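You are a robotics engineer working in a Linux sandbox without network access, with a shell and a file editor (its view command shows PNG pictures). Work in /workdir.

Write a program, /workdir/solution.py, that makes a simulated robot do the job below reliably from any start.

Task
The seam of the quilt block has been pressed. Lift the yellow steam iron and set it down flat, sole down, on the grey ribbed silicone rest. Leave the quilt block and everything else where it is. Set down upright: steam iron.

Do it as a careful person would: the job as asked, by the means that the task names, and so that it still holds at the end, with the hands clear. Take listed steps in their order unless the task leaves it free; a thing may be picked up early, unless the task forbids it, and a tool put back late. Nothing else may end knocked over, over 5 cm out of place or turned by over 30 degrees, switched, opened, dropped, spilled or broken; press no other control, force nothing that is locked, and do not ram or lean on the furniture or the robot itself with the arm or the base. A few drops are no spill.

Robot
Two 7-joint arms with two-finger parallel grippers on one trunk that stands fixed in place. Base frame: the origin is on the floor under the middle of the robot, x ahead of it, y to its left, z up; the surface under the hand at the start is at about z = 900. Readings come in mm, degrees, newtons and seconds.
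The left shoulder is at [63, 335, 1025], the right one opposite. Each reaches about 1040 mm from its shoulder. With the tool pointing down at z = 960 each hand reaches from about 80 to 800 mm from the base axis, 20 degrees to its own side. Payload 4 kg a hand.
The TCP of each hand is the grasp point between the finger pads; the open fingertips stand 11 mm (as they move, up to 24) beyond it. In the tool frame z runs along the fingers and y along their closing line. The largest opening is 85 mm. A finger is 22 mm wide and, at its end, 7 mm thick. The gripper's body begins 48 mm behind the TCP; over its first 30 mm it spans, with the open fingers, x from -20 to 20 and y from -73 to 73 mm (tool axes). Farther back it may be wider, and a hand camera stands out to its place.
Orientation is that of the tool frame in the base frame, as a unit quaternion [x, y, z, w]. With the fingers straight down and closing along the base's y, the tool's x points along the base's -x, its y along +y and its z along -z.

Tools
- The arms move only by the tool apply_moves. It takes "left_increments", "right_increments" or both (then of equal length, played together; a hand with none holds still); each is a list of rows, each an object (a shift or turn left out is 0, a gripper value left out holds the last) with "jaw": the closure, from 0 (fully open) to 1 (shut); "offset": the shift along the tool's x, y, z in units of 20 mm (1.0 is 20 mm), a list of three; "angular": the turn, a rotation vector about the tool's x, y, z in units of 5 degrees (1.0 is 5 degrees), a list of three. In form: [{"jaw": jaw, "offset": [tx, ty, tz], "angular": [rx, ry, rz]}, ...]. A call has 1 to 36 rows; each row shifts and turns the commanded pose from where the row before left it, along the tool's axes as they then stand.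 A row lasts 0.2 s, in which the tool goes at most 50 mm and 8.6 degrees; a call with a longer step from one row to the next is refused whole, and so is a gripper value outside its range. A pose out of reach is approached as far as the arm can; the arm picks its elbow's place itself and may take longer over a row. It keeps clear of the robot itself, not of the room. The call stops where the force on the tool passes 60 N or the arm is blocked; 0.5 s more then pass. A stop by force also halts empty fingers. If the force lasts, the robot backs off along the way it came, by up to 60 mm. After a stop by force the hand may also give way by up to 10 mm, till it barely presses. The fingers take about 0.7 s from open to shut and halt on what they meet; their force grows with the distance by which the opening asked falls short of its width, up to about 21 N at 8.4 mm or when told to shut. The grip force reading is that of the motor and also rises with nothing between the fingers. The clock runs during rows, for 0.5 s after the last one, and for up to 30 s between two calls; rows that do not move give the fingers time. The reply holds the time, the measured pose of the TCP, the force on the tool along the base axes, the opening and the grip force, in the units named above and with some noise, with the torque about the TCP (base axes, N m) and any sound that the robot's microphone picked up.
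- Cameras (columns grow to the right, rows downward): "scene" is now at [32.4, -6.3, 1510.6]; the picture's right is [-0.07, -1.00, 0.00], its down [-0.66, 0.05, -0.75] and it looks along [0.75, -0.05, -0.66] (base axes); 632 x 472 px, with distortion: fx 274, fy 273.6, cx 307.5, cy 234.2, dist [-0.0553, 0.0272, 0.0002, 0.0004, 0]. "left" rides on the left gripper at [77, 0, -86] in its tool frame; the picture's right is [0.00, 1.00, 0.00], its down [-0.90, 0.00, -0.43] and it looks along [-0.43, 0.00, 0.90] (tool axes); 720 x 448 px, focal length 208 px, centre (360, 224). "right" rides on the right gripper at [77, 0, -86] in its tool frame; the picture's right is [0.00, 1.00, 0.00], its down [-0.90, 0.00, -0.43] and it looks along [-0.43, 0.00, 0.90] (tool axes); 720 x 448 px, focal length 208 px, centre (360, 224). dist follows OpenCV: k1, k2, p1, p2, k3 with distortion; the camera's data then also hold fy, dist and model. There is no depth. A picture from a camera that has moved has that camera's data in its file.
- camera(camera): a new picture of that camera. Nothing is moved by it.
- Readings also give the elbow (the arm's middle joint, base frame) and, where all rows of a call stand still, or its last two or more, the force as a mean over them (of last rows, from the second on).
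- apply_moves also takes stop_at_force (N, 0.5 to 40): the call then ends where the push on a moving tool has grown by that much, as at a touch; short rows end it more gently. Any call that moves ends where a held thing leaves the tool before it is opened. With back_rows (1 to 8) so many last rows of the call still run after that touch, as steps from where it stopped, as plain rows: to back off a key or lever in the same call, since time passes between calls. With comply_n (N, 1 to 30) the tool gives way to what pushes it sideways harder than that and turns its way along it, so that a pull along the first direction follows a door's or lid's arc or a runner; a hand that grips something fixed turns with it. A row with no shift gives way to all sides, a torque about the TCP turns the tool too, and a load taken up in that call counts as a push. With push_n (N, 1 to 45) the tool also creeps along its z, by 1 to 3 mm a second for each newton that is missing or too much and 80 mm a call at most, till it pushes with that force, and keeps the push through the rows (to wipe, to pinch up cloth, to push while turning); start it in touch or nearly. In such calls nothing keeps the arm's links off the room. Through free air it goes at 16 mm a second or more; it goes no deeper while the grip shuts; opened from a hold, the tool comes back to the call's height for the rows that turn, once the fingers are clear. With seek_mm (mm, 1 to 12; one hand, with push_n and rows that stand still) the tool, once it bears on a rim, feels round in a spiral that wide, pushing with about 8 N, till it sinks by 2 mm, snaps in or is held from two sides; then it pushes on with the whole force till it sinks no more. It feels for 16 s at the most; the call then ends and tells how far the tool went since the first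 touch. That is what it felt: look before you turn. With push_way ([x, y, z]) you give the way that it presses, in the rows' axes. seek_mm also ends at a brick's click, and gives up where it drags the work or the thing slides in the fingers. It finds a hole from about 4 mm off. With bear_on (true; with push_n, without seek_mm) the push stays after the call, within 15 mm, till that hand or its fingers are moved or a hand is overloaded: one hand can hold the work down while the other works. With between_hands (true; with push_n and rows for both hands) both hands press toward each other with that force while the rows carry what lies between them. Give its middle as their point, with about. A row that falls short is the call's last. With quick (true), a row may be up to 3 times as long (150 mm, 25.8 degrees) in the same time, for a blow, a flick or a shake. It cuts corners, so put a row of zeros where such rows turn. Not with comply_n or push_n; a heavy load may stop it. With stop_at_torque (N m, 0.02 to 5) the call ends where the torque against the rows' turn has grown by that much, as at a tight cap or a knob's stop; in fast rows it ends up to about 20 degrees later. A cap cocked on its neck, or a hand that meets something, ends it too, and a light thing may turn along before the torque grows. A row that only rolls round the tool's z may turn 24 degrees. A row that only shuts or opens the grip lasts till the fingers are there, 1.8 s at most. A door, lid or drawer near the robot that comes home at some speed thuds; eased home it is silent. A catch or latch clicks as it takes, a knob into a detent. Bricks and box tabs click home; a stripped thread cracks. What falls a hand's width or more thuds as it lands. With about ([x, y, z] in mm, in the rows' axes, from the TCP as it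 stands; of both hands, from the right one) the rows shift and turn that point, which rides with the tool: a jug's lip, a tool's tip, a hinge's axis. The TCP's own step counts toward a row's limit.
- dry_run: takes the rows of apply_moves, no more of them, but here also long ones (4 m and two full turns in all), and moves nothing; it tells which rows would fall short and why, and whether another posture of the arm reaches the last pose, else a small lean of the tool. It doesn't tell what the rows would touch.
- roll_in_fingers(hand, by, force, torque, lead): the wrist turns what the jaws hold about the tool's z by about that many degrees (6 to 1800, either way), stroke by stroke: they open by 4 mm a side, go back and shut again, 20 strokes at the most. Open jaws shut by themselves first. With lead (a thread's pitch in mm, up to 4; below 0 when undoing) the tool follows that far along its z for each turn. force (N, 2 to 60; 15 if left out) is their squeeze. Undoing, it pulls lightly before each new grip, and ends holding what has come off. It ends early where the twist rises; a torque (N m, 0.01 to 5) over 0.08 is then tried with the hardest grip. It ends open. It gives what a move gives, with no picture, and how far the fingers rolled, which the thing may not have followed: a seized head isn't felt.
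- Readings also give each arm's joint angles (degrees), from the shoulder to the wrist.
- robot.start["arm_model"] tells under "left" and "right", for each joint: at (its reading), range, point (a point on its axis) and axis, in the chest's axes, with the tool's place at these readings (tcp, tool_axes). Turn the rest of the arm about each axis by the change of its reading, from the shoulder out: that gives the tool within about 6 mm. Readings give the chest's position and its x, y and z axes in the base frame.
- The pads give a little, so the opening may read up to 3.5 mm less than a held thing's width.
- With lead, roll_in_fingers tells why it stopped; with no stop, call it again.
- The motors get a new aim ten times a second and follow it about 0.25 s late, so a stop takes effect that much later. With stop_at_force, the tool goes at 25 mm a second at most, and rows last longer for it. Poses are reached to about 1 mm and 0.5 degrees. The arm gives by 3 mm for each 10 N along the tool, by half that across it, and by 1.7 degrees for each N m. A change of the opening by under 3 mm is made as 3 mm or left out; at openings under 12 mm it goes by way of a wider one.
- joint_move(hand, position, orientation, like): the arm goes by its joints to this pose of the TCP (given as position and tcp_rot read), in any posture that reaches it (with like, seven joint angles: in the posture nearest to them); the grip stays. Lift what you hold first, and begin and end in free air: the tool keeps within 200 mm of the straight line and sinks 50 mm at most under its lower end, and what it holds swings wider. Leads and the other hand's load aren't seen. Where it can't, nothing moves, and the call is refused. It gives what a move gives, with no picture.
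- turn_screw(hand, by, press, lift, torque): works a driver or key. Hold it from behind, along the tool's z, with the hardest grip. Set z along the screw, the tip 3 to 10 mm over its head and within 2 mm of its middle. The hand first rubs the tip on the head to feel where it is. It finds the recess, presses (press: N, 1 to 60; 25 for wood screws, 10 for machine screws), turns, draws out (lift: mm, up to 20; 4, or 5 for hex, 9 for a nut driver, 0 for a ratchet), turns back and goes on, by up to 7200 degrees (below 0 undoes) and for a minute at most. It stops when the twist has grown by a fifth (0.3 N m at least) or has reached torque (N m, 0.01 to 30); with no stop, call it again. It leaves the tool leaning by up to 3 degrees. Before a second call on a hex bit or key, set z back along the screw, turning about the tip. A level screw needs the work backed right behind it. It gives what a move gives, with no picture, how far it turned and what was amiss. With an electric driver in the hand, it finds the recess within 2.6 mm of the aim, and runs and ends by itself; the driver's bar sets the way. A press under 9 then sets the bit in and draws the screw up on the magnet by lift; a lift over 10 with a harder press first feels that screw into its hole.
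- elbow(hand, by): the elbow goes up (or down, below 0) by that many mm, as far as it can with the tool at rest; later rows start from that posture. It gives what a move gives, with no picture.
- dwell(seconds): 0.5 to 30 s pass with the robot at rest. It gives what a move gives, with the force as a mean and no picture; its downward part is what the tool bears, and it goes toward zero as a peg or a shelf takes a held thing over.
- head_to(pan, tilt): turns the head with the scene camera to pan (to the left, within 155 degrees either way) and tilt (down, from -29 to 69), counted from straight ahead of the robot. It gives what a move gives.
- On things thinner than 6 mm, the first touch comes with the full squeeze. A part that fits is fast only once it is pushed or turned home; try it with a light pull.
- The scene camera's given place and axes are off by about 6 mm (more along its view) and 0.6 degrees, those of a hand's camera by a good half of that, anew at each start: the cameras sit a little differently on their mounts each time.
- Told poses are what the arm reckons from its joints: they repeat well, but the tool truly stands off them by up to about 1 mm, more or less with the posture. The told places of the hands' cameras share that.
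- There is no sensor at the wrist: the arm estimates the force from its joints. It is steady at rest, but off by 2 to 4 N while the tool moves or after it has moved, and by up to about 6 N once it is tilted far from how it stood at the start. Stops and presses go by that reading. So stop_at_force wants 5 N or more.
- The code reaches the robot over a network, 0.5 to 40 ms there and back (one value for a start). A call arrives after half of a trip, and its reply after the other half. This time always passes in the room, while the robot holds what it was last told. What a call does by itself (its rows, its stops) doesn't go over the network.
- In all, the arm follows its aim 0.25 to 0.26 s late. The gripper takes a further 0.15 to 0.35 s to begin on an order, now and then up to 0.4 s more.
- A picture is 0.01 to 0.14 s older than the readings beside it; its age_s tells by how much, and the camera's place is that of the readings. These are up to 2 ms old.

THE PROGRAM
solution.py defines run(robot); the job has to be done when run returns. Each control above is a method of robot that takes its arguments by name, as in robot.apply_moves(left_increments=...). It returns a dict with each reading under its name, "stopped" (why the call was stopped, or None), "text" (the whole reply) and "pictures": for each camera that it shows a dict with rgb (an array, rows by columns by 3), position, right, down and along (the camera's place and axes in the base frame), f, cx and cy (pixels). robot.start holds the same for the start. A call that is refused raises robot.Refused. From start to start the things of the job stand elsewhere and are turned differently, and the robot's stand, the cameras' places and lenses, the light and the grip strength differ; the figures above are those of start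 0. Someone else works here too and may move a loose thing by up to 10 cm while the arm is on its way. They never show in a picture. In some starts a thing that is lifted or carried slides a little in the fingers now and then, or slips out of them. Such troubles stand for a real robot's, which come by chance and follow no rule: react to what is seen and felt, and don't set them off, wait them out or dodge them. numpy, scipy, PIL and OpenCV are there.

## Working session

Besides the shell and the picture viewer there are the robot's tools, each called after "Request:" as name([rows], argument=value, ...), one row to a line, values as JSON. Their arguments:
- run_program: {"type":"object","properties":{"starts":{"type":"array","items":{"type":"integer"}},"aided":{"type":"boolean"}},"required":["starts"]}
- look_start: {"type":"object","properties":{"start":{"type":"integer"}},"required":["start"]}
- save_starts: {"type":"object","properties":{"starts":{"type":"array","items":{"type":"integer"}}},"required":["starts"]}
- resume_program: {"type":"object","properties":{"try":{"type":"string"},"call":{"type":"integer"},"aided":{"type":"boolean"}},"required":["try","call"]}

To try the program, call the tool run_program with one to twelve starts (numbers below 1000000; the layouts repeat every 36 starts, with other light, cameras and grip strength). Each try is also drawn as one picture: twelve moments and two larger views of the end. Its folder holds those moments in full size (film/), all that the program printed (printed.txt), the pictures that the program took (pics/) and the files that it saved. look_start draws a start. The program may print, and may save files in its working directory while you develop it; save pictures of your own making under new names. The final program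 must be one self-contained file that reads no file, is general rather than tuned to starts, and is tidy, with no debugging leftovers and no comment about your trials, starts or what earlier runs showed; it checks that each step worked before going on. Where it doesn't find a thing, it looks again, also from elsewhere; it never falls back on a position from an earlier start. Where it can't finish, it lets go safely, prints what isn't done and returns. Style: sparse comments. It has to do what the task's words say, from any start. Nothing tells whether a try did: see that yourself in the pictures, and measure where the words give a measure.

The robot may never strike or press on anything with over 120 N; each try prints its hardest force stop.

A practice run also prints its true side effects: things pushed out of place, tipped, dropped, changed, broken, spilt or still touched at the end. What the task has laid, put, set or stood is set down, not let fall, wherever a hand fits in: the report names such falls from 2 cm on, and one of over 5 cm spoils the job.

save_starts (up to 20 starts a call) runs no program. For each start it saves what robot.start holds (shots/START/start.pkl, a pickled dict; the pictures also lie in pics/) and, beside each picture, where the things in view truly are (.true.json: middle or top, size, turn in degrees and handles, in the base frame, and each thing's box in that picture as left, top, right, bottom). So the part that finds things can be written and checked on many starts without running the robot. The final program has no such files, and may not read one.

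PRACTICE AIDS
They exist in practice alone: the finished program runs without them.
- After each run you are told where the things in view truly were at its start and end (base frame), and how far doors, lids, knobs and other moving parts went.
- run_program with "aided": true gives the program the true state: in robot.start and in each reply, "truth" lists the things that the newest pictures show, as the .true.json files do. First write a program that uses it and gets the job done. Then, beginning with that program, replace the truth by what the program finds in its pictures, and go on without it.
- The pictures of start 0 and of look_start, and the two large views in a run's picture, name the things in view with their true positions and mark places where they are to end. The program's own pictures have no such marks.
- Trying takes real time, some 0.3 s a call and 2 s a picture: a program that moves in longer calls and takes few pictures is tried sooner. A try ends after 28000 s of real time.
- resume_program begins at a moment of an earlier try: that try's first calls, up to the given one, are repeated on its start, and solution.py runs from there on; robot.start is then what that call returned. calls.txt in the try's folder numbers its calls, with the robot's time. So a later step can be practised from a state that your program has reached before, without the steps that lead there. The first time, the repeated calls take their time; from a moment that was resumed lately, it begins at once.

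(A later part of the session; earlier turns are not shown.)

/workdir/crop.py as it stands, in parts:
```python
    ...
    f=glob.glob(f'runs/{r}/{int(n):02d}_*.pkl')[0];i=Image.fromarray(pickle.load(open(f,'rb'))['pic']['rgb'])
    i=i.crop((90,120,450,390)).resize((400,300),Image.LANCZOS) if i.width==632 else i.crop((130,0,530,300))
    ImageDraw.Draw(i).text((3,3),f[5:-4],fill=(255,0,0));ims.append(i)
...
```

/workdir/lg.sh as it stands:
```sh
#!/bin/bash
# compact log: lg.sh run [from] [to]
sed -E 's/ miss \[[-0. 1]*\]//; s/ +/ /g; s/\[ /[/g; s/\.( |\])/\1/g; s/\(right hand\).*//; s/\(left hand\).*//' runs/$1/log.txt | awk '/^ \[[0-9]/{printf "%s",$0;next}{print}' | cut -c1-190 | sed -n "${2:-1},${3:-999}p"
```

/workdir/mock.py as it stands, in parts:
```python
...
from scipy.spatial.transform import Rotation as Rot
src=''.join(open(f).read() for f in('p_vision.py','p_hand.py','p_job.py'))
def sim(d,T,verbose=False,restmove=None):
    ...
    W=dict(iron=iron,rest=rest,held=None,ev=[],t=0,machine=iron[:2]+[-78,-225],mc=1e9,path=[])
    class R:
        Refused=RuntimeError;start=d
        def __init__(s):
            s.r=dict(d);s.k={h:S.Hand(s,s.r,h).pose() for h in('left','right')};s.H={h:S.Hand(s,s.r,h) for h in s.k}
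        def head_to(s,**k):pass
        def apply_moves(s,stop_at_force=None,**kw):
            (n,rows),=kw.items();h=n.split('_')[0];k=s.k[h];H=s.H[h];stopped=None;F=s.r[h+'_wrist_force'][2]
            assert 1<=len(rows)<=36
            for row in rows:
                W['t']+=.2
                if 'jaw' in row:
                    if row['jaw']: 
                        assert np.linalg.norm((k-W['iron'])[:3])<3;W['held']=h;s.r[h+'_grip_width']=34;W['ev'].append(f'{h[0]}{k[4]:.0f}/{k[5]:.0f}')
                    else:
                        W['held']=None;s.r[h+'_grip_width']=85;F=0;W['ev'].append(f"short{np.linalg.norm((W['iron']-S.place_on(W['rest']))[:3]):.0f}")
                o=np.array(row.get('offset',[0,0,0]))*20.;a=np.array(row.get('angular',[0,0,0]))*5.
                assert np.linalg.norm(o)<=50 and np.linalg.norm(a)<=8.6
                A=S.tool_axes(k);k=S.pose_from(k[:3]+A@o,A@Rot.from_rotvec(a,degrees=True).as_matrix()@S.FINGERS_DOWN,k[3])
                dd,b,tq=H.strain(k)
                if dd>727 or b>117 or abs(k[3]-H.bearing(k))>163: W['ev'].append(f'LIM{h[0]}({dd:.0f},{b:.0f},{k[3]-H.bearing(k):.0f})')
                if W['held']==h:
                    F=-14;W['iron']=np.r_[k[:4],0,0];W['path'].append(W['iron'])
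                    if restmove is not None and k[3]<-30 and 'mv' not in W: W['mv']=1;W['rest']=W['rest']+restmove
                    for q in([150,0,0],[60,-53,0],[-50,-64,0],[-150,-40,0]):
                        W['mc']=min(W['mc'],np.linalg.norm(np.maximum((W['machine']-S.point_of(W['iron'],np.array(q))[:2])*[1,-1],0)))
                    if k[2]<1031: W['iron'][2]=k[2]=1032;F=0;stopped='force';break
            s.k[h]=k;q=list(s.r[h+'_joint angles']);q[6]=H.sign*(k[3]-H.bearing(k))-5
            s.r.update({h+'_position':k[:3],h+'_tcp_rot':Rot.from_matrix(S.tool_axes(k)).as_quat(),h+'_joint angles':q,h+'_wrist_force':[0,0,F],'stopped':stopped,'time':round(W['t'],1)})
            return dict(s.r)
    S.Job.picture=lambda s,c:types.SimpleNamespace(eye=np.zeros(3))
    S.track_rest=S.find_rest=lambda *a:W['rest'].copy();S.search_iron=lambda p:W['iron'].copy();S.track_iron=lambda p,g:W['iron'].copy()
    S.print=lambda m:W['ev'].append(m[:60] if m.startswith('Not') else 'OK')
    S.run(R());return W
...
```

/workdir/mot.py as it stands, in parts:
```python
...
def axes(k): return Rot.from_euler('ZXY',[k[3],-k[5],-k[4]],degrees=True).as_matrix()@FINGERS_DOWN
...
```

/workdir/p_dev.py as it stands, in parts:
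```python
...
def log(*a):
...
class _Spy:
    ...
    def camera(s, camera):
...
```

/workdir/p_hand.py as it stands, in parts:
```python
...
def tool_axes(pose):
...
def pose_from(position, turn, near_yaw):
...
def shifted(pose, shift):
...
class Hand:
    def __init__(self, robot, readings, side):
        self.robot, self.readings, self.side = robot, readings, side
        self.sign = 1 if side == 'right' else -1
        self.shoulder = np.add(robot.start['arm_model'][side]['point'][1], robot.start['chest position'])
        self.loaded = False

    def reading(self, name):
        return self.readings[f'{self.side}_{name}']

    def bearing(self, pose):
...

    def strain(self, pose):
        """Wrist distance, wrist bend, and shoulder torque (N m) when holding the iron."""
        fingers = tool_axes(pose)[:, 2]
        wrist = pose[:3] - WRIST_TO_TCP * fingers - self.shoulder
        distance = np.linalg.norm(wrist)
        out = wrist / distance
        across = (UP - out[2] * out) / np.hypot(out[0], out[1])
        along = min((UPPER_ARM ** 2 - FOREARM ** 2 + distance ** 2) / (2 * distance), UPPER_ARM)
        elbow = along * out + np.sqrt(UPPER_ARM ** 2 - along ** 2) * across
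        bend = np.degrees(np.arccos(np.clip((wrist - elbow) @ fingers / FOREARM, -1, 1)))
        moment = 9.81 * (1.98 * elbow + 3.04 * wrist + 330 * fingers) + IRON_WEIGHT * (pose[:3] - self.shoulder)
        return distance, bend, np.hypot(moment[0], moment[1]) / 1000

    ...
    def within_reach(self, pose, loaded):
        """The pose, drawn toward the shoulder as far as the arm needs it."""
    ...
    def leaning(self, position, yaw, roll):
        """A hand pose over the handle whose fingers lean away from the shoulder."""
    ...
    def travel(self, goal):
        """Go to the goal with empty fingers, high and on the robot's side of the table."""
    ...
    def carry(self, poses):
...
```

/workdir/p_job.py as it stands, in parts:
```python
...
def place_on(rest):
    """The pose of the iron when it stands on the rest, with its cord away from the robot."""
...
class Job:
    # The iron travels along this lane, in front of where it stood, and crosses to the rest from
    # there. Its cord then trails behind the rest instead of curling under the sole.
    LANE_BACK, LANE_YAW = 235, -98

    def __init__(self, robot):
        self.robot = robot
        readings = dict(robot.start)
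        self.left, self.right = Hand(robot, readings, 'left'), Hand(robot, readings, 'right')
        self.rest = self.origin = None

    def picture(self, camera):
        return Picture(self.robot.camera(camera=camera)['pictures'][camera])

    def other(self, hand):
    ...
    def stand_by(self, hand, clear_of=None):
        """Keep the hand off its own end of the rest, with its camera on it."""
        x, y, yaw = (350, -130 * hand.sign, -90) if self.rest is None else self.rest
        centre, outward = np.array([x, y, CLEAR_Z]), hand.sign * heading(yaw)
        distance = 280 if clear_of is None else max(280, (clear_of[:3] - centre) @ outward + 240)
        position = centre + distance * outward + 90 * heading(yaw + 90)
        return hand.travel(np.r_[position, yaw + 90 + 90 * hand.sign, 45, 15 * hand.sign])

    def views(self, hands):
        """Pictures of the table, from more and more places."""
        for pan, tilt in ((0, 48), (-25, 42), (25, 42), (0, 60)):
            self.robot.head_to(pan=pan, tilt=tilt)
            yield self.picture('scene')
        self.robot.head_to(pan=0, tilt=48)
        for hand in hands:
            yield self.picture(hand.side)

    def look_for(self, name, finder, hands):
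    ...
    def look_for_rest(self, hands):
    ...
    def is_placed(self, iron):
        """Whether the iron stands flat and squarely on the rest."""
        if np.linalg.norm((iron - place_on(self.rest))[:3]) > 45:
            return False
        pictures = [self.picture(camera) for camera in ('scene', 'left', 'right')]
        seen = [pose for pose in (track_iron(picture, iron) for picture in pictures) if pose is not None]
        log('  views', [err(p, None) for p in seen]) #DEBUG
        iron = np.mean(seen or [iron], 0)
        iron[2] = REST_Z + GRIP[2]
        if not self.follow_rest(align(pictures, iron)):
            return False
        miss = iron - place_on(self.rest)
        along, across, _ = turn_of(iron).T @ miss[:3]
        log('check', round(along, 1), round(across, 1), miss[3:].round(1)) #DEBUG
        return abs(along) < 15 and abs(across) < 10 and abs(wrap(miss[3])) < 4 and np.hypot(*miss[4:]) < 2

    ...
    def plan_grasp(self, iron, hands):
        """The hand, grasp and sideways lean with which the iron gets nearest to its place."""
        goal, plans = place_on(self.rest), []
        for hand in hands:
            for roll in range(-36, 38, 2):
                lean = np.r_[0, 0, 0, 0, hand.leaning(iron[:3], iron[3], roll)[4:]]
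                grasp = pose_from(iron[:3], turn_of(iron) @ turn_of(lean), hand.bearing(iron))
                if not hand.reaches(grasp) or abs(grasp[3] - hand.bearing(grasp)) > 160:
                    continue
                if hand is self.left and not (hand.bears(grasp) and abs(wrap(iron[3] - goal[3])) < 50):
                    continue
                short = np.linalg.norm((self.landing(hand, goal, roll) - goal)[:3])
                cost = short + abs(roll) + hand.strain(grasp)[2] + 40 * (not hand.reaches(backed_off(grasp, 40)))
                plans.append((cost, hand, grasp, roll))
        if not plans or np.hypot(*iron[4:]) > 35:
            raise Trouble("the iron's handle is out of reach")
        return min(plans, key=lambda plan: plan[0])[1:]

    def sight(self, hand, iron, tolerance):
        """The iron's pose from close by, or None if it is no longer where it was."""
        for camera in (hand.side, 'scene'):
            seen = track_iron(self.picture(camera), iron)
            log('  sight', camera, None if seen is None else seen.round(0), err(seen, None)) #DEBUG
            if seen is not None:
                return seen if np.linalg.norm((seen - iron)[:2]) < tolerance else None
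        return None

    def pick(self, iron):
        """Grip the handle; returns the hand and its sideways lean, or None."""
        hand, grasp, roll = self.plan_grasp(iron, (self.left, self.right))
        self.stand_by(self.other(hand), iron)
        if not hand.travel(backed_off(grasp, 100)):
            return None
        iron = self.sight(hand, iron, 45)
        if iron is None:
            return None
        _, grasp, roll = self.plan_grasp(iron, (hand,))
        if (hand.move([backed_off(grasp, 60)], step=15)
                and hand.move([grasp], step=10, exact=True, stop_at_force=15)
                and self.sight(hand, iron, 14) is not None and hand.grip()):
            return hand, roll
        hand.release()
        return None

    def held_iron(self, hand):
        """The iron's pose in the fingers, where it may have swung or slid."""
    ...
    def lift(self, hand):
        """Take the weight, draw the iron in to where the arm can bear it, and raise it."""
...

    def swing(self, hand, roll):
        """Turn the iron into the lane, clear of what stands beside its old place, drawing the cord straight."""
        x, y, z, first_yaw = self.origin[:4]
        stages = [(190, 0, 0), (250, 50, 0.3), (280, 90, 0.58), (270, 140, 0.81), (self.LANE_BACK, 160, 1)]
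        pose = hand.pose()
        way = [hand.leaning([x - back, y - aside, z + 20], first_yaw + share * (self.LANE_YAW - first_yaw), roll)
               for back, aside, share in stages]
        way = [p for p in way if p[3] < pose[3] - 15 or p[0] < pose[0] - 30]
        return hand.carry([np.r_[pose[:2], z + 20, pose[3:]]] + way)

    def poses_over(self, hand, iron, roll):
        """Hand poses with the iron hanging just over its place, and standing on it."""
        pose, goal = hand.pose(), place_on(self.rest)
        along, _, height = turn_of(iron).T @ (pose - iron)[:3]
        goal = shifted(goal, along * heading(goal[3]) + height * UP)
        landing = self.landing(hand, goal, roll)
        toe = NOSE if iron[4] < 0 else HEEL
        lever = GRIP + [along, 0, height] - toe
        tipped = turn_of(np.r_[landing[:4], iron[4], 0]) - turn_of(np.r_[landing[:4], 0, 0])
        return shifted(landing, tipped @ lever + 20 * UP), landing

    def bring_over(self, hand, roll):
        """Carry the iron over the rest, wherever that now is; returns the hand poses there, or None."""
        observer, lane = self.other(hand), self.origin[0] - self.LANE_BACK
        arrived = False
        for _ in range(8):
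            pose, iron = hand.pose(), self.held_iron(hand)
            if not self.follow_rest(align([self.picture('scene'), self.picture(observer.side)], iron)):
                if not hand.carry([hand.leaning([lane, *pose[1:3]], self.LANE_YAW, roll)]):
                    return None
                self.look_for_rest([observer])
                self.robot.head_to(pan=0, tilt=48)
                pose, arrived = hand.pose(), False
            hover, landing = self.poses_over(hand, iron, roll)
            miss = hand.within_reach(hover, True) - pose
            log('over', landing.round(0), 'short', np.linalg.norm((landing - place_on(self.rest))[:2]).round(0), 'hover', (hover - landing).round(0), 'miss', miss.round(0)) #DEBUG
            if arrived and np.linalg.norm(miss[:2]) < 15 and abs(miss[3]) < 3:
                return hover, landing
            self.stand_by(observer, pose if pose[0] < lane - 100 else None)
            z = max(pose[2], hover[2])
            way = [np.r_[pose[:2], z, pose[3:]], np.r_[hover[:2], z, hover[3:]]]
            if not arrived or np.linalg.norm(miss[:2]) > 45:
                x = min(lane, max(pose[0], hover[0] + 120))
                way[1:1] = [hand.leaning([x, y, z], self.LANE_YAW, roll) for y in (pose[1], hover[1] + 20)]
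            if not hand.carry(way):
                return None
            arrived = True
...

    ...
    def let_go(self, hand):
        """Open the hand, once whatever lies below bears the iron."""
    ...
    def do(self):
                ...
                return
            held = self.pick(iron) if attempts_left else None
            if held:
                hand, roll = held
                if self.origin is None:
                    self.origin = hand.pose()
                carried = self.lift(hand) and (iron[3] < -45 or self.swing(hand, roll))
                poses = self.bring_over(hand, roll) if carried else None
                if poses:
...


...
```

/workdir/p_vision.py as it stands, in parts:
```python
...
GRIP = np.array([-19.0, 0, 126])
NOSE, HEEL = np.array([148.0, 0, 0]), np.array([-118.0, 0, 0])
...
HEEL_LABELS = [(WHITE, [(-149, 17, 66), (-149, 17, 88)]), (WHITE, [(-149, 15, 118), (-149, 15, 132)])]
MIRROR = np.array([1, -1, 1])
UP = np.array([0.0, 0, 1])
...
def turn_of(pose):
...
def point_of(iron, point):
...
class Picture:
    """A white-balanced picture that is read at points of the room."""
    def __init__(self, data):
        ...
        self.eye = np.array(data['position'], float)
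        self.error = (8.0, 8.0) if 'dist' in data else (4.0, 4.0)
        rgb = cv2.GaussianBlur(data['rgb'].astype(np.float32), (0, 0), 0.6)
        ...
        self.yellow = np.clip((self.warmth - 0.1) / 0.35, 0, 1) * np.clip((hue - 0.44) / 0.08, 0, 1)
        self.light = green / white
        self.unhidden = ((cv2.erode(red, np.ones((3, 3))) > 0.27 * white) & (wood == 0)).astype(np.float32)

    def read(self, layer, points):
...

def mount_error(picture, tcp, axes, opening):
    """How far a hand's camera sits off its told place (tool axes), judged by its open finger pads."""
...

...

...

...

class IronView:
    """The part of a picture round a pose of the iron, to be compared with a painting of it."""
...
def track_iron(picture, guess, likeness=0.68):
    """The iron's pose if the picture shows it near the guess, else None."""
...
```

```bash
cd /workdir && python - <<'E'
s=open('p_vision.py').read()
a=s.index("def mount_error(");b=s.index("class IronView:")
s=s[:a]+'''def mount_error(picture, tcp, axes):
    """How far a hand's camera sits off its told place (tool axes), judged by its open finger pads."""
    edge = np.vstack([np.linspace(*PAD_EDGE[i:i + 2], count + 2)[1:-1] for i, count in enumerate((6, 10, 14))])
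    points = np.array([edge, edge * MIRROR])
    error = np.zeros(3)
    for blur in (5, 2.5, 1.2):
        blurred = cv2.GaussianBlur(picture.black, (0, 0), blur)

        def off_edge(shift):
            return picture.read(blurred, tcp + (points - shift) @ axes.T).ravel() - 0.5

        def slopes(shift):
            return np.transpose([off_edge(shift + d) - off_edge(shift - d) for d in np.eye(3) / 2])

        fit = least_squares(off_edge, error, slopes, loss='soft_l1', f_scale=0.1)
        error = fit.x
    log('   mount', error.round(1), np.median(np.abs(fit.fun)).round(2)) #DEBUG
    return error if np.median(np.abs(fit.fun)) < 0.2 and np.linalg.norm(error) < 20 else np.zeros(3)


'''+s[b:]
s=s.replace("""        self.light = green / white
""","""        self.light = green / white
        self.black = np.clip((0.58 - np.maximum(red, green) / white) / 0.2, 0, 1)
""")
s=s.replace("""MIRROR = np""","""
# The outline of an open finger pad as the hand's camera sees it (tool axes).
PAD_EDGE = [(11, 48, 7.1), (11, 41.1, 7.1), (-11, 43, 11.1), (-11, 42.8, -20)]

MIRROR = np""")
s=s.replace("else (4.0, 4.0)","else (2.5, 2.5)")
open('p_vision.py','w').write(s)

s=open('p_hand.py').read()
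s=s.replace("""        self.loaded = False

    def reading""","""        self.loaded = False
        pose = self.pose()
        self.camera_error = mount_error(Picture(robot.start['pictures'][side]), pose[:3], tool_axes(pose))

    def reading""")
s=s.replace("""    def strain(""","""    def picture(self):
        picture = Picture(self.robot.camera(camera=self.side)['pictures'][self.side])
        picture.eye += tool_axes(self.pose()) @ self.camera_error
        return picture

    def strain(""")
open('p_hand.py','w').write(s)

s=open('p_job.py').read()
s=s.replace("""    def picture(self, camera):
        return Picture(self.robot.camera(camera=camera)['pictures'][camera])
""","""    def picture(self):
        return Picture(self.robot.camera(camera='scene')['pictures']['scene'])
""")
s=s.replace("self.picture('scene')","self.picture()").replace("self.picture(hand.side)","hand.picture()").replace("self.picture(observer.side)","observer.picture()")
s=s.replace("[self.picture(camera) for camera in ('scene', 'left', 'right')]","[self.picture(), self.left.picture(), self.right.picture()]")
s=s.replace("""        for camera in (hand.side, 'scene'):
            seen = track_iron(self.picture(camera), iron)
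            log('  sight', camera, ""","""        for camera in (hand, self):
            seen = track_iron(camera.picture(), iron)
            log('  sight', camera is hand, """)
s=s.replace("grasp = pose_from(iron[:3], turn_of(iron) @ turn_of(lean), hand.bearing(iron))","grasp = pose_from(point_of(iron, GRIP - 4 * UP), turn_of(iron) @ turn_of(lean), hand.bearing(iron))")
s=s.replace("""        \"\"\"Grip the handle; returns the hand and its sideways lean, or None.\"\"\"
        hand, grasp, roll = self.plan_grasp""","""        \"\"\"Grip the handle; returns the hand that holds it, or None.\"\"\"
        hand, grasp = self.plan_grasp""").replace("_, grasp, roll = self.plan","_, grasp = self.plan").replace("            return hand, roll\n","            return hand\n").replace("plans.append((cost, hand, grasp, roll))","plans.append((cost, hand, grasp))").replace("The hand, grasp and sideways lean with","The hand and grasp with")
s=s.replace("def swing(self, hand, roll)","def swing(self, hand)").replace("(self.LANE_YAW - first_yaw), roll)","(self.LANE_YAW - first_yaw), pose[5])")
a=s.index("    def poses_over(");b=s.index("    def bring_over(")
s=s[:a]+'''    def poses_over(self, hand, iron):
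        """Hand poses with the iron hanging just over its place, and standing on it."""
        pose, place = hand.pose(), place_on(self.rest)
        offset = turn_of(iron).T @ (pose - iron)[:3]
        closing = turn_of(iron).T @ turn_of(pose)[:, 1]
        skew, roll = np.degrees([np.arctan2(-closing[0], closing[1]), -np.arcsin(closing[2])])
        landing = self.landing(hand, np.r_[point_of(place, GRIP + offset), place[3] + skew], roll)
        lever = GRIP + offset - (NOSE if iron[4] < 0 else HEEL)
        tipped = turn_of(place + [0, 0, 0, 0, iron[4], 0]) - turn_of(place)
        return shifted(landing, tipped @ lever + 20 * UP), landing

'''+s[b:]
s=s.replace("np.linalg.norm((self.landing(hand, goal, roll) - goal)[:3])","np.linalg.norm((self.landing(hand, goal, roll) - goal)[:3])")
s=s.replace("def bring_over(self, hand, roll)","def bring_over(self, hand)").replace("[lane, *pose[1:3]], self.LANE_YAW, roll)","[lane, *pose[1:3]], self.LANE_YAW, pose[5])").replace("self.poses_over(hand, iron, roll)","self.poses_over(hand, iron)").replace("self.LANE_YAW, roll) for y","self.LANE_YAW, hover[5]) for y").replace("and abs(miss[3]) < 3:","and np.abs(miss[3:]).max() < 3:")
s=s.replace("""            held = self.pick(iron) if attempts_left else None
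            if held:
                hand, roll = held
""","""            hand = self.pick(iron) if attempts_left else None
            if hand:
""").replace("self.swing(hand, roll)","self.swing(hand)").replace("self.bring_over(hand, roll)","self.bring_over(hand)").replace("LANE_BACK, LANE_YAW = 235, -98","LANE_BACK, LANE_YAW = 265, -98")
open('p_job.py','w').write(s)
s=open('mock.py').read()
s=s.replace("S.Job.picture=lambda s,c:","S.Hand.picture=S.Job.picture=lambda s:").replace("    class R:","    S.mount_error=lambda *a:np.zeros(3);S.Picture=lambda *a:0\n    class R:").replace("[:3])<3;","[:3])<6;")
open('mock.py','w').write(s)
E
python mock.py | awk '{printf "%s;", $0} END{print ""}' | sed -E 's/\[[^]]*\]//g; s/machine//g; s/ +/ /g'
cat > p_exp.py <<'E'


def run(robot):
    robot = _Spy(robot); job = Job(robot); hands = (job.left, job.right)
    for h in hands: job.stand_by(h)
    job.look_for_rest(hands)
    iron = job.look_for('iron', search_iron, hands)
    hand = job.pick(iron); job.origin = g = hand.pose()
    if not (job.lift(hand) and job.swing(hand)): return
    home = hand.pose(); job.held_iron(hand); z, roll = home[2], home[5]
    job.left.travel(np.r_[g[0] - 330, g[1] + 640, 1180, -90, 45, -15])
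    for k, (route, gx, gy, yaw) in enumerate(TRIALS):
        goal = hand.within_reach(hand.leaning([g[0] - gx, g[1] + gy, z], yaw, roll), True)
        L = lambda x, y, a=-98: hand.leaning([x, y, z], a, roll)
        way = {'diag': [L(goal[0] + 40, goal[1] - 20, yaw)], 'near': [L(goal[0], home[1] + 100, -90)],
               'far': [L(home[0], goal[1])], 'mid': [L(home[0], home[1] + 200), L(goal[0] + 20, home[1] + 300, -90)],
               }[route]
        if not hand.carry(way + [goal]): break
        log('TRIAL', k, route, goal.round(0)); job.left.picture()
        if not hand.carry([L(home[0] - 20, goal[1] - 150), home]): break
    hand.carry([hand.leaning([g[0] - 330, g[1] - 50, z], -90, roll)]); job.let_go(hand)
E
(cat p_vision.py p_hand.py p_job.py p_dev.py p_exp.py; echo "TRIALS=[(r,gx,340,y) for gx,y in((420,-71),(400,-100),(430,-55)) for r in('diag','near','mid','far')]") > solution.py; python -m py_compile solution.py
```

```text
0 47 73 r29/24 short0 OK;1 45 73 r29/6 short0 OK;2 44 73 r29/-0 short0 OK;3 44 73 r29/8 short0 OK;4 44 73 r29/12 short0 OK;5 47 73 LIMr(558,93,-170) r29/6 short0 OK;6 47 73 r29/8 short0 OK;7 46 73 r29/6 short0 OK;8 64 73 r29/24 short110 l5/-0 short0 OK;9 47 73 r29/10 short0 OK;10 60 73 r29/8 short55 l24/-0 short0 OK;11 47 73 r29/24 short0 OK;12 43 73 r29/-0 short0 OK;13 47 73 r29/8 short0 OK;14 46 73 r29/24 short0 OK;15 46 73 r29/24 short0 OK;16 44 73 r29/8 short0 OK;17 46 73 r29/8 short0 OK;18 60 73 r29/10 short55 l3/-0 short0 OK;19 68 73 r29/24 short65 l3/-0 short0 OK;20 45 73 r29/6 short0 OK;21 62 73 r29/24 short40 l4/-0 short0 OK;22 44 73 r29/10 short0 OK;23 43 73 r29/6 short0 OK;24 43 73 r29/6 short0 OK;25 59 73 r29/-0 short0 l10/-0 short0 OK;26 46 73 r29/-0 short0 OK;27 45 73 r29/8 short0 OK;28 45 73 r29/8 short0 OK;29 42 73 r29/-0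 short0 OK;30 60 73 r29/-0 short0 l7/-0 short0 OK;31 46 73 r29/-0 short0 OK;32 44 73 r29/-0 short0 OK;33 47 73 r29/6 short0 OK;34 64 73 r29/28 short45 l7/-0 short0 OK;35 62 73 r29/28 short39 l28/-0 short0 OK;
```

Request:
run_program(starts=[13,31], aided=true)

```text
start 13: the program ran to its end; ended at 287 s after 80 calls; force stops 0; side effects: none; picture: runs/018_start13/film.png
truly, at the start (base frame, mm): steam iron middle [841.0, -90.0, 997.0], turned 52.0 degrees; silicone iron rest middle [410.0, 214.0, 903.0], turned -161.0 degrees; iron cord middle [619.0, 215.0, 921.0]
truly, at the end (base frame, mm): steam iron middle [500.0, -183.0, 971.0], turned -90.0 degrees; silicone iron rest middle [410.0, 214.0, 903.0], turned -161.0 degrees; iron steam button middle [510.0, -210.0, 1037.0], slid to -0.0 (shut 0.0, open 4.0); iron spray button middle [489.0, -210.0, 1037.0], slid to -0.0 (shut 0.0, open 4.0); iron filler lid middle [500.0, -275.0, 1007.0], turned to -0.0 degrees (shut 0.0, open 88.0); iron heat dial middle [500.0, -59.0, 1047.0], turned to 0.0 degrees (shut 0.0, open 210.0); checked fabric strip middle [683.0, -332.0, 903.0], its own corners [[638.0, -301.0, 903.0], [638.0, -339.0, 903.0], [729.0, -360.0, 903.0], [728.0, -323.0, 903.0]], 100% lying open; flowered fabric strip middle [684.0, -337.0, 904.0], its own corners [[639.0, -307.0, 904.0], [640.0, -344.0, 904.0], [730.0, -365.0, 903.0], [729.0, -328.0, 903.0]], 100% lying open; dotted fabric strip middle [686.0, -340.0, 906.0], its own corners [[637.0, -317.0, 906.0], [642.0, -352.0, 903.0], [735.0, -363.0, 904.0], [729.0, -326.0, 903.0]], 100% lying open; pale dotted fabric strip middle [683.0, -417.0, 903.0], its own corners [[629.0, -383.0, 903.0], [628.0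, -420.0, 903.0], [737.0, -449.0, 903.0], [738.0, -411.0, 903.0]], 100% lying open; pale flowered fabric strip middle [685.0, -421.0, 904.0], its own corners [[627.0, -394.0, 904.0], [631.0, -431.0, 903.0], [742.0, -446.0, 903.0], [739.0, -408.0, 903.0]], 100% lying open; plain fabric strip middle [686.0, -425.0, 905.0], its own corners [[628.0, -401.0, 907.0], [632.0, -436.0, 903.0], [744.0, -448.0, 903.0], [740.0, -411.0, 904.0]], 100% lying open; iron plug middle [750.0, 558.0, 955.0], turned 0.0 degrees; sewn centre patches middle [833.0, -31.0, 926.0], its own corners [[799.0, -5.0, 926.0], [810.0, -68.0, 926.0], [867.0, -58.0, 926.0], [857.0, 5.0, 926.0]], 100% lying open; started quilt block middle [852.0, -41.0, 926.0], its own corners [[750.0, 32.0, 926.0], [779.0, -143.0, 926.0], [954.0, -114.0, 930.0], [925.0, 61.0, 926.0]], 100% lying open; dark striped fabric strip middle [683.0, -501.0, 903.0], its own corners [[616.0, -468.0, 903.0], [615.0, -504.0, 903.0], [750.0, -532.0, 904.0], [751.0, -495.0, 904.0]], 100% lying open
truly, parts that move: thread tension dial turns from -90 (shut) to 90 (open) degrees: -0 at the start, -0 to -0 on the way, -0 at the end; presser foot lever turns from 0 (shut) to 50 (open) degrees: 49.4 at the start, 49.4 to 49.4 on the way, 49.4 at the end; iron heat dial turns from 0 (shut) to 210 (open) degrees: 0 at the start, 0 to 0 on the way, 0 at the end; iron steam button slides from 0 (shut) to 4 (open) mm: -0 at the start, -0 to -0 on the way, -0 at the end; iron spray button slides from 0 (shut) to 4 (open) mm: -0 at the start, -0 to -0 on the way, -0 at the end; iron filler lid turns from 0 (shut) to 88 (open) degrees: -0 at the start, -0 to -0 on the way, -0 at the end; bobbin cover slides from 0 (shut) to 45 (open) mm: 0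 at the start, 0 to 0 on the way, 0 at the end

start 31: the program ran to its end; ended at 283 s after 79 calls; force stops 0; side effects: none; picture: runs/018_start31/film.png
truly, at the start (base frame, mm): steam iron middle [791.0, -140.0, 997.0], turned 52.0 degrees; silicone iron rest middle [355.0, 145.0, 903.0], turned -143.0 degrees; iron cord middle [569.0, 165.0, 921.0]; iron heat dial middle [714.0, -237.0, 1073.0], turned to 0.0 degrees (shut 0.0, open 210.0)
truly, at the end (base frame, mm): steam iron middle [445.0, -230.0, 971.0], turned -90.0 degrees; silicone iron rest middle [355.0, 145.0, 903.0], turned -143.0 degrees; iron steam button middle [456.0, -257.0, 1037.0], slid to -0.0 (shut 0.0, open 4.0); iron spray button middle [435.0, -257.0, 1037.0], slid to -0.0 (shut 0.0, open 4.0); iron heat dial middle [444.0, -106.0, 1047.0], turned to 0.0 degrees (shut 0.0, open 210.0); iron filler lid middle [446.0, -321.0, 1007.0], turned to -0.0 degrees (shut 0.0, open 88.0); checked fabric strip middle [633.0, -382.0, 903.0], its own corners [[588.0, -351.0, 903.0], [588.0, -389.0, 903.0], [679.0, -410.0, 903.0], [678.0, -373.0, 903.0]], 100% lying open; flowered fabric strip middle [634.0, -387.0, 904.0], its own corners [[589.0, -357.0, 904.0], [590.0, -394.0, 904.0], [680.0, -415.0, 903.0], [679.0, -378.0, 903.0]], 100% lying open; dotted fabric strip middle [636.0, -390.0, 906.0], its own corners [[587.0, -367.0, 906.0], [592.0, -402.0, 903.0], [685.0, -413.0, 904.0], [679.0, -376.0, 903.0]], 100% lying open; iron plug middle [700.0, 508.0, 955.0], turned 0.0 degrees; pale dotted fabric strip middle [633.0, -467.0, 903.0], its own corners [[579.0, -433.0, 903.0], [578.0, -470.0, 903.0], [687.0, -499.0, 903.0], [688.0, -461.0, 903.0]], 100%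 lying open; pale flowered fabric strip middle [635.0, -471.0, 904.0], its own corners [[577.0, -444.0, 904.0], [581.0, -481.0, 903.0], [692.0, -496.0, 903.0], [689.0, -458.0, 903.0]], 100% lying open; plain fabric strip middle [636.0, -475.0, 905.0], its own corners [[578.0, -451.0, 907.0], [582.0, -486.0, 903.0], [694.0, -498.0, 903.0], [690.0, -461.0, 904.0]], 100% lying open; leaf print cotton middle [716.0, 369.0, 912.0], its own corners [[661.0, 326.0, 903.0], [687.0, 255.0, 905.0], [831.0, 353.0, 908.0], [718.0, 513.0, 900.0]], 52% lying open; sewn centre patches middle [783.0, -81.0, 926.0], its own corners [[749.0, -55.0, 926.0], [760.0, -118.0, 926.0], [817.0, -108.0, 926.0], [807.0, -45.0, 926.0]], 100% lying open; started quilt block middle [802.0, -91.0, 926.0], its own corners [[700.0, -18.0, 926.0], [729.0, -193.0, 926.0], [904.0, -164.0, 930.0], [875.0, 11.0, 926.0]], 100% lying open
truly, parts that move: iron heat dial turns from 0 (shut) to 210 (open) degrees: 0 at the start, 0 to 0 on the way, 0 at the end; thread tension dial turns from -90 (shut) to 90 (open) degrees: -0 at the start, -0 to -0 on the way, -0 at the end; presser foot lever turns from 0 (shut) to 50 (open) degrees: 49.4 at the start, 49.4 to 49.4 on the way, 49.4 at the end; needle bar slides from 0 (shut) to 24 (open) mm: 0.1 at the start, 0.1 to 0.1 on the way, 0.1 at the end; bobbin cover slides from 0 (shut) to 45 (open) mm: 0 at the start, 0 to 0 on the way, 0 at the end; iron spray button slides from 0 (shut) to 4 (open) mm: -0 at the start, -0 to -0 on the way, -0 at the end; iron steam button slides from 0 (shut) to 4 (open) mm: -0 at the start, -0 to -0 on the way, -0 at the end; iron filler lid turns from 0 (shut) to 88 (open) degrees: -0 at the start, -0 to -0 on the way,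 -0 at the end
```

```bash
cd /workdir && sed -i "s/i.crop((130,0,530,300))/i.crop((160,20,480,260)).resize((400,300),Image.LANCZOS)/" crop.py && ./lg.sh 018_start13 | grep -E 'sight|held|mount'; ./lg.sh 018_start31 | grep -E 'sight|held|mount'; python crop.py 018_start13 4 6 7 8 9 10 11 12 13 14 15 16 17; cp pics/a.png pics/b.png;  python crop.py 018_start31 4 6 7 8 9 10 11 12 13 14 15 16 17
```

```text
 mount [1.8 -5.2 4.1] 0.06
 mount [2.4 0.2 -3.9] 0.1
 [3 right] sight True [828 -105 1052 52 1 0] ironerr [-0.9 0.6 -0.1 -0.4 0.5 0.1] tilt 0
 [4 right] sight True [826 -107 1052 51 1 -0] ironerr [-3.2 1.5 -0.3 -0.5 1 -0 ] tilt 0
 [5 right] held [564 -271 1075 -101 -9 1] [-2 -1 -4] ironerr [-2.8 -0.2 -3.5 -0.6 2.5 1.4] tilt 12
 mount [4.7 -0.4 -5.3] 0.08
 mount [-6.5 0.8 6.3] 0.02
 [3 right] sight True [778 -154 1052 52 -1 -0] ironerr [-0.2 1.2 0.1 -0.5 -1.1 -0.4] tilt 0
 [4 right] sight True [777 -155 1051 52 0 -0] ironerr [-1.2 1.5 -1 -0.3 0.2 -0.3] tilt 0
 [5 right] held [514 -317 1070 -96 -5 0] [-1 0 -4] ironerr [-1.5 0.3 -4.9 0.9 3.3 0.2] tilt 8
```

View /workdir/pics/b.png

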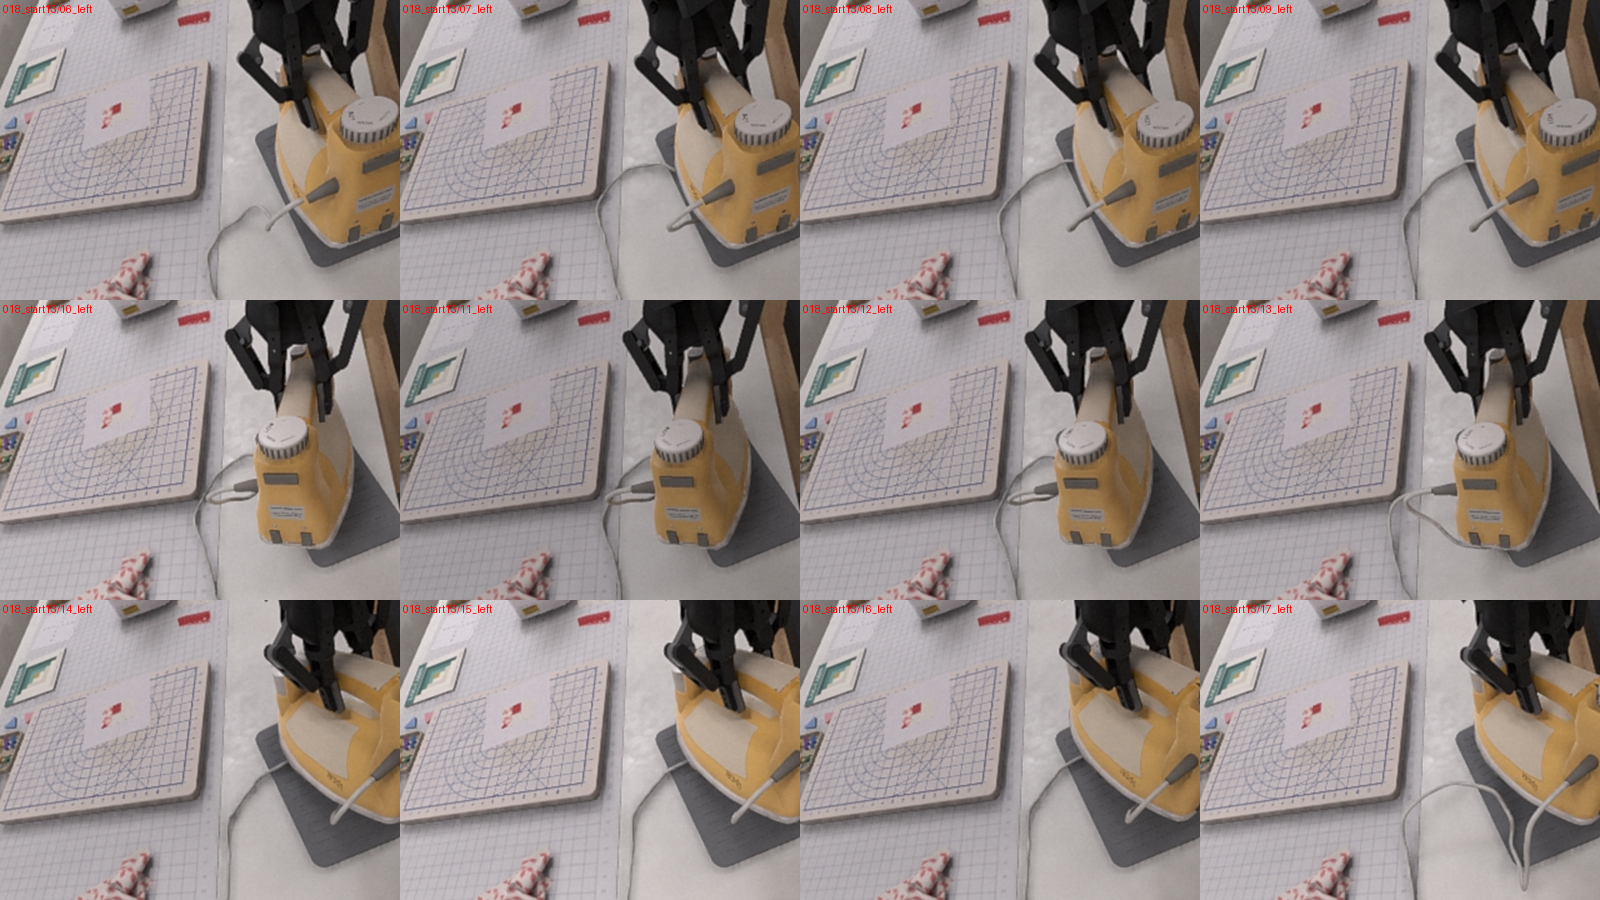

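View /workdir/pics/a.png

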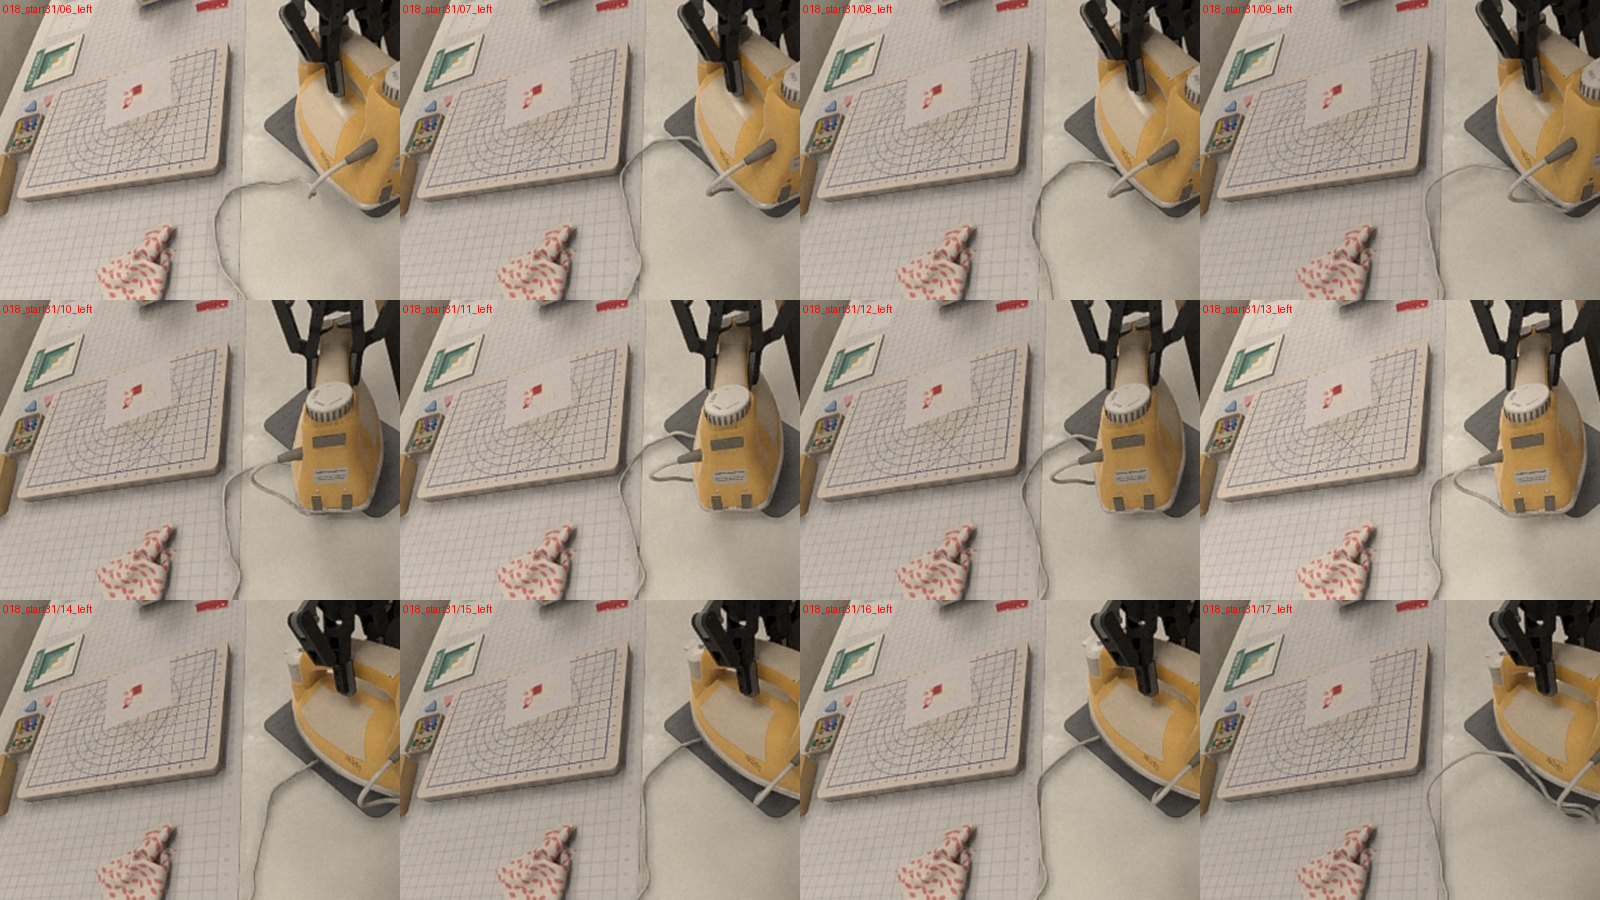

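```bash
cd /workdir && for r in 004_start29 005_start12 006_start12 007_start34 009_start34 010_start0 011_start0 011_start13; do echo $r $(ls runs/$r/*.pkl 2>/dev/null | wc -l); done; python - <<'E'
from PIL import Image,ImageDraw
import glob
ims=[]
for r in '004_start29 005_start12 006_start12 007_start34 009_start34 010_start0 011_start0 011_start13'.split():
    fs=sorted(glob.glob(f'runs/{r}/film/*'));fs=[f for f in fs if 'end' not in f] 
    i=Image.open(fs[min(11,len(fs)-1)]).convert('RGB');i=i.crop((90,110,490,410));ImageDraw.Draw(i).text((3,3),r,fill=(255,0,0));ims.append(i)
W=Image.new('RGB',(1600,600))
for j,i in enumerate(ims):W.paste(i,((j%4)*400,(j//4)*300))
W.save('pics/a.png')
E
```

```text
004_start29 9
005_start12 9
006_start12 0
007_start34 12
009_start34 2
010_start0 12
011_start0 14
011_start13 14
```

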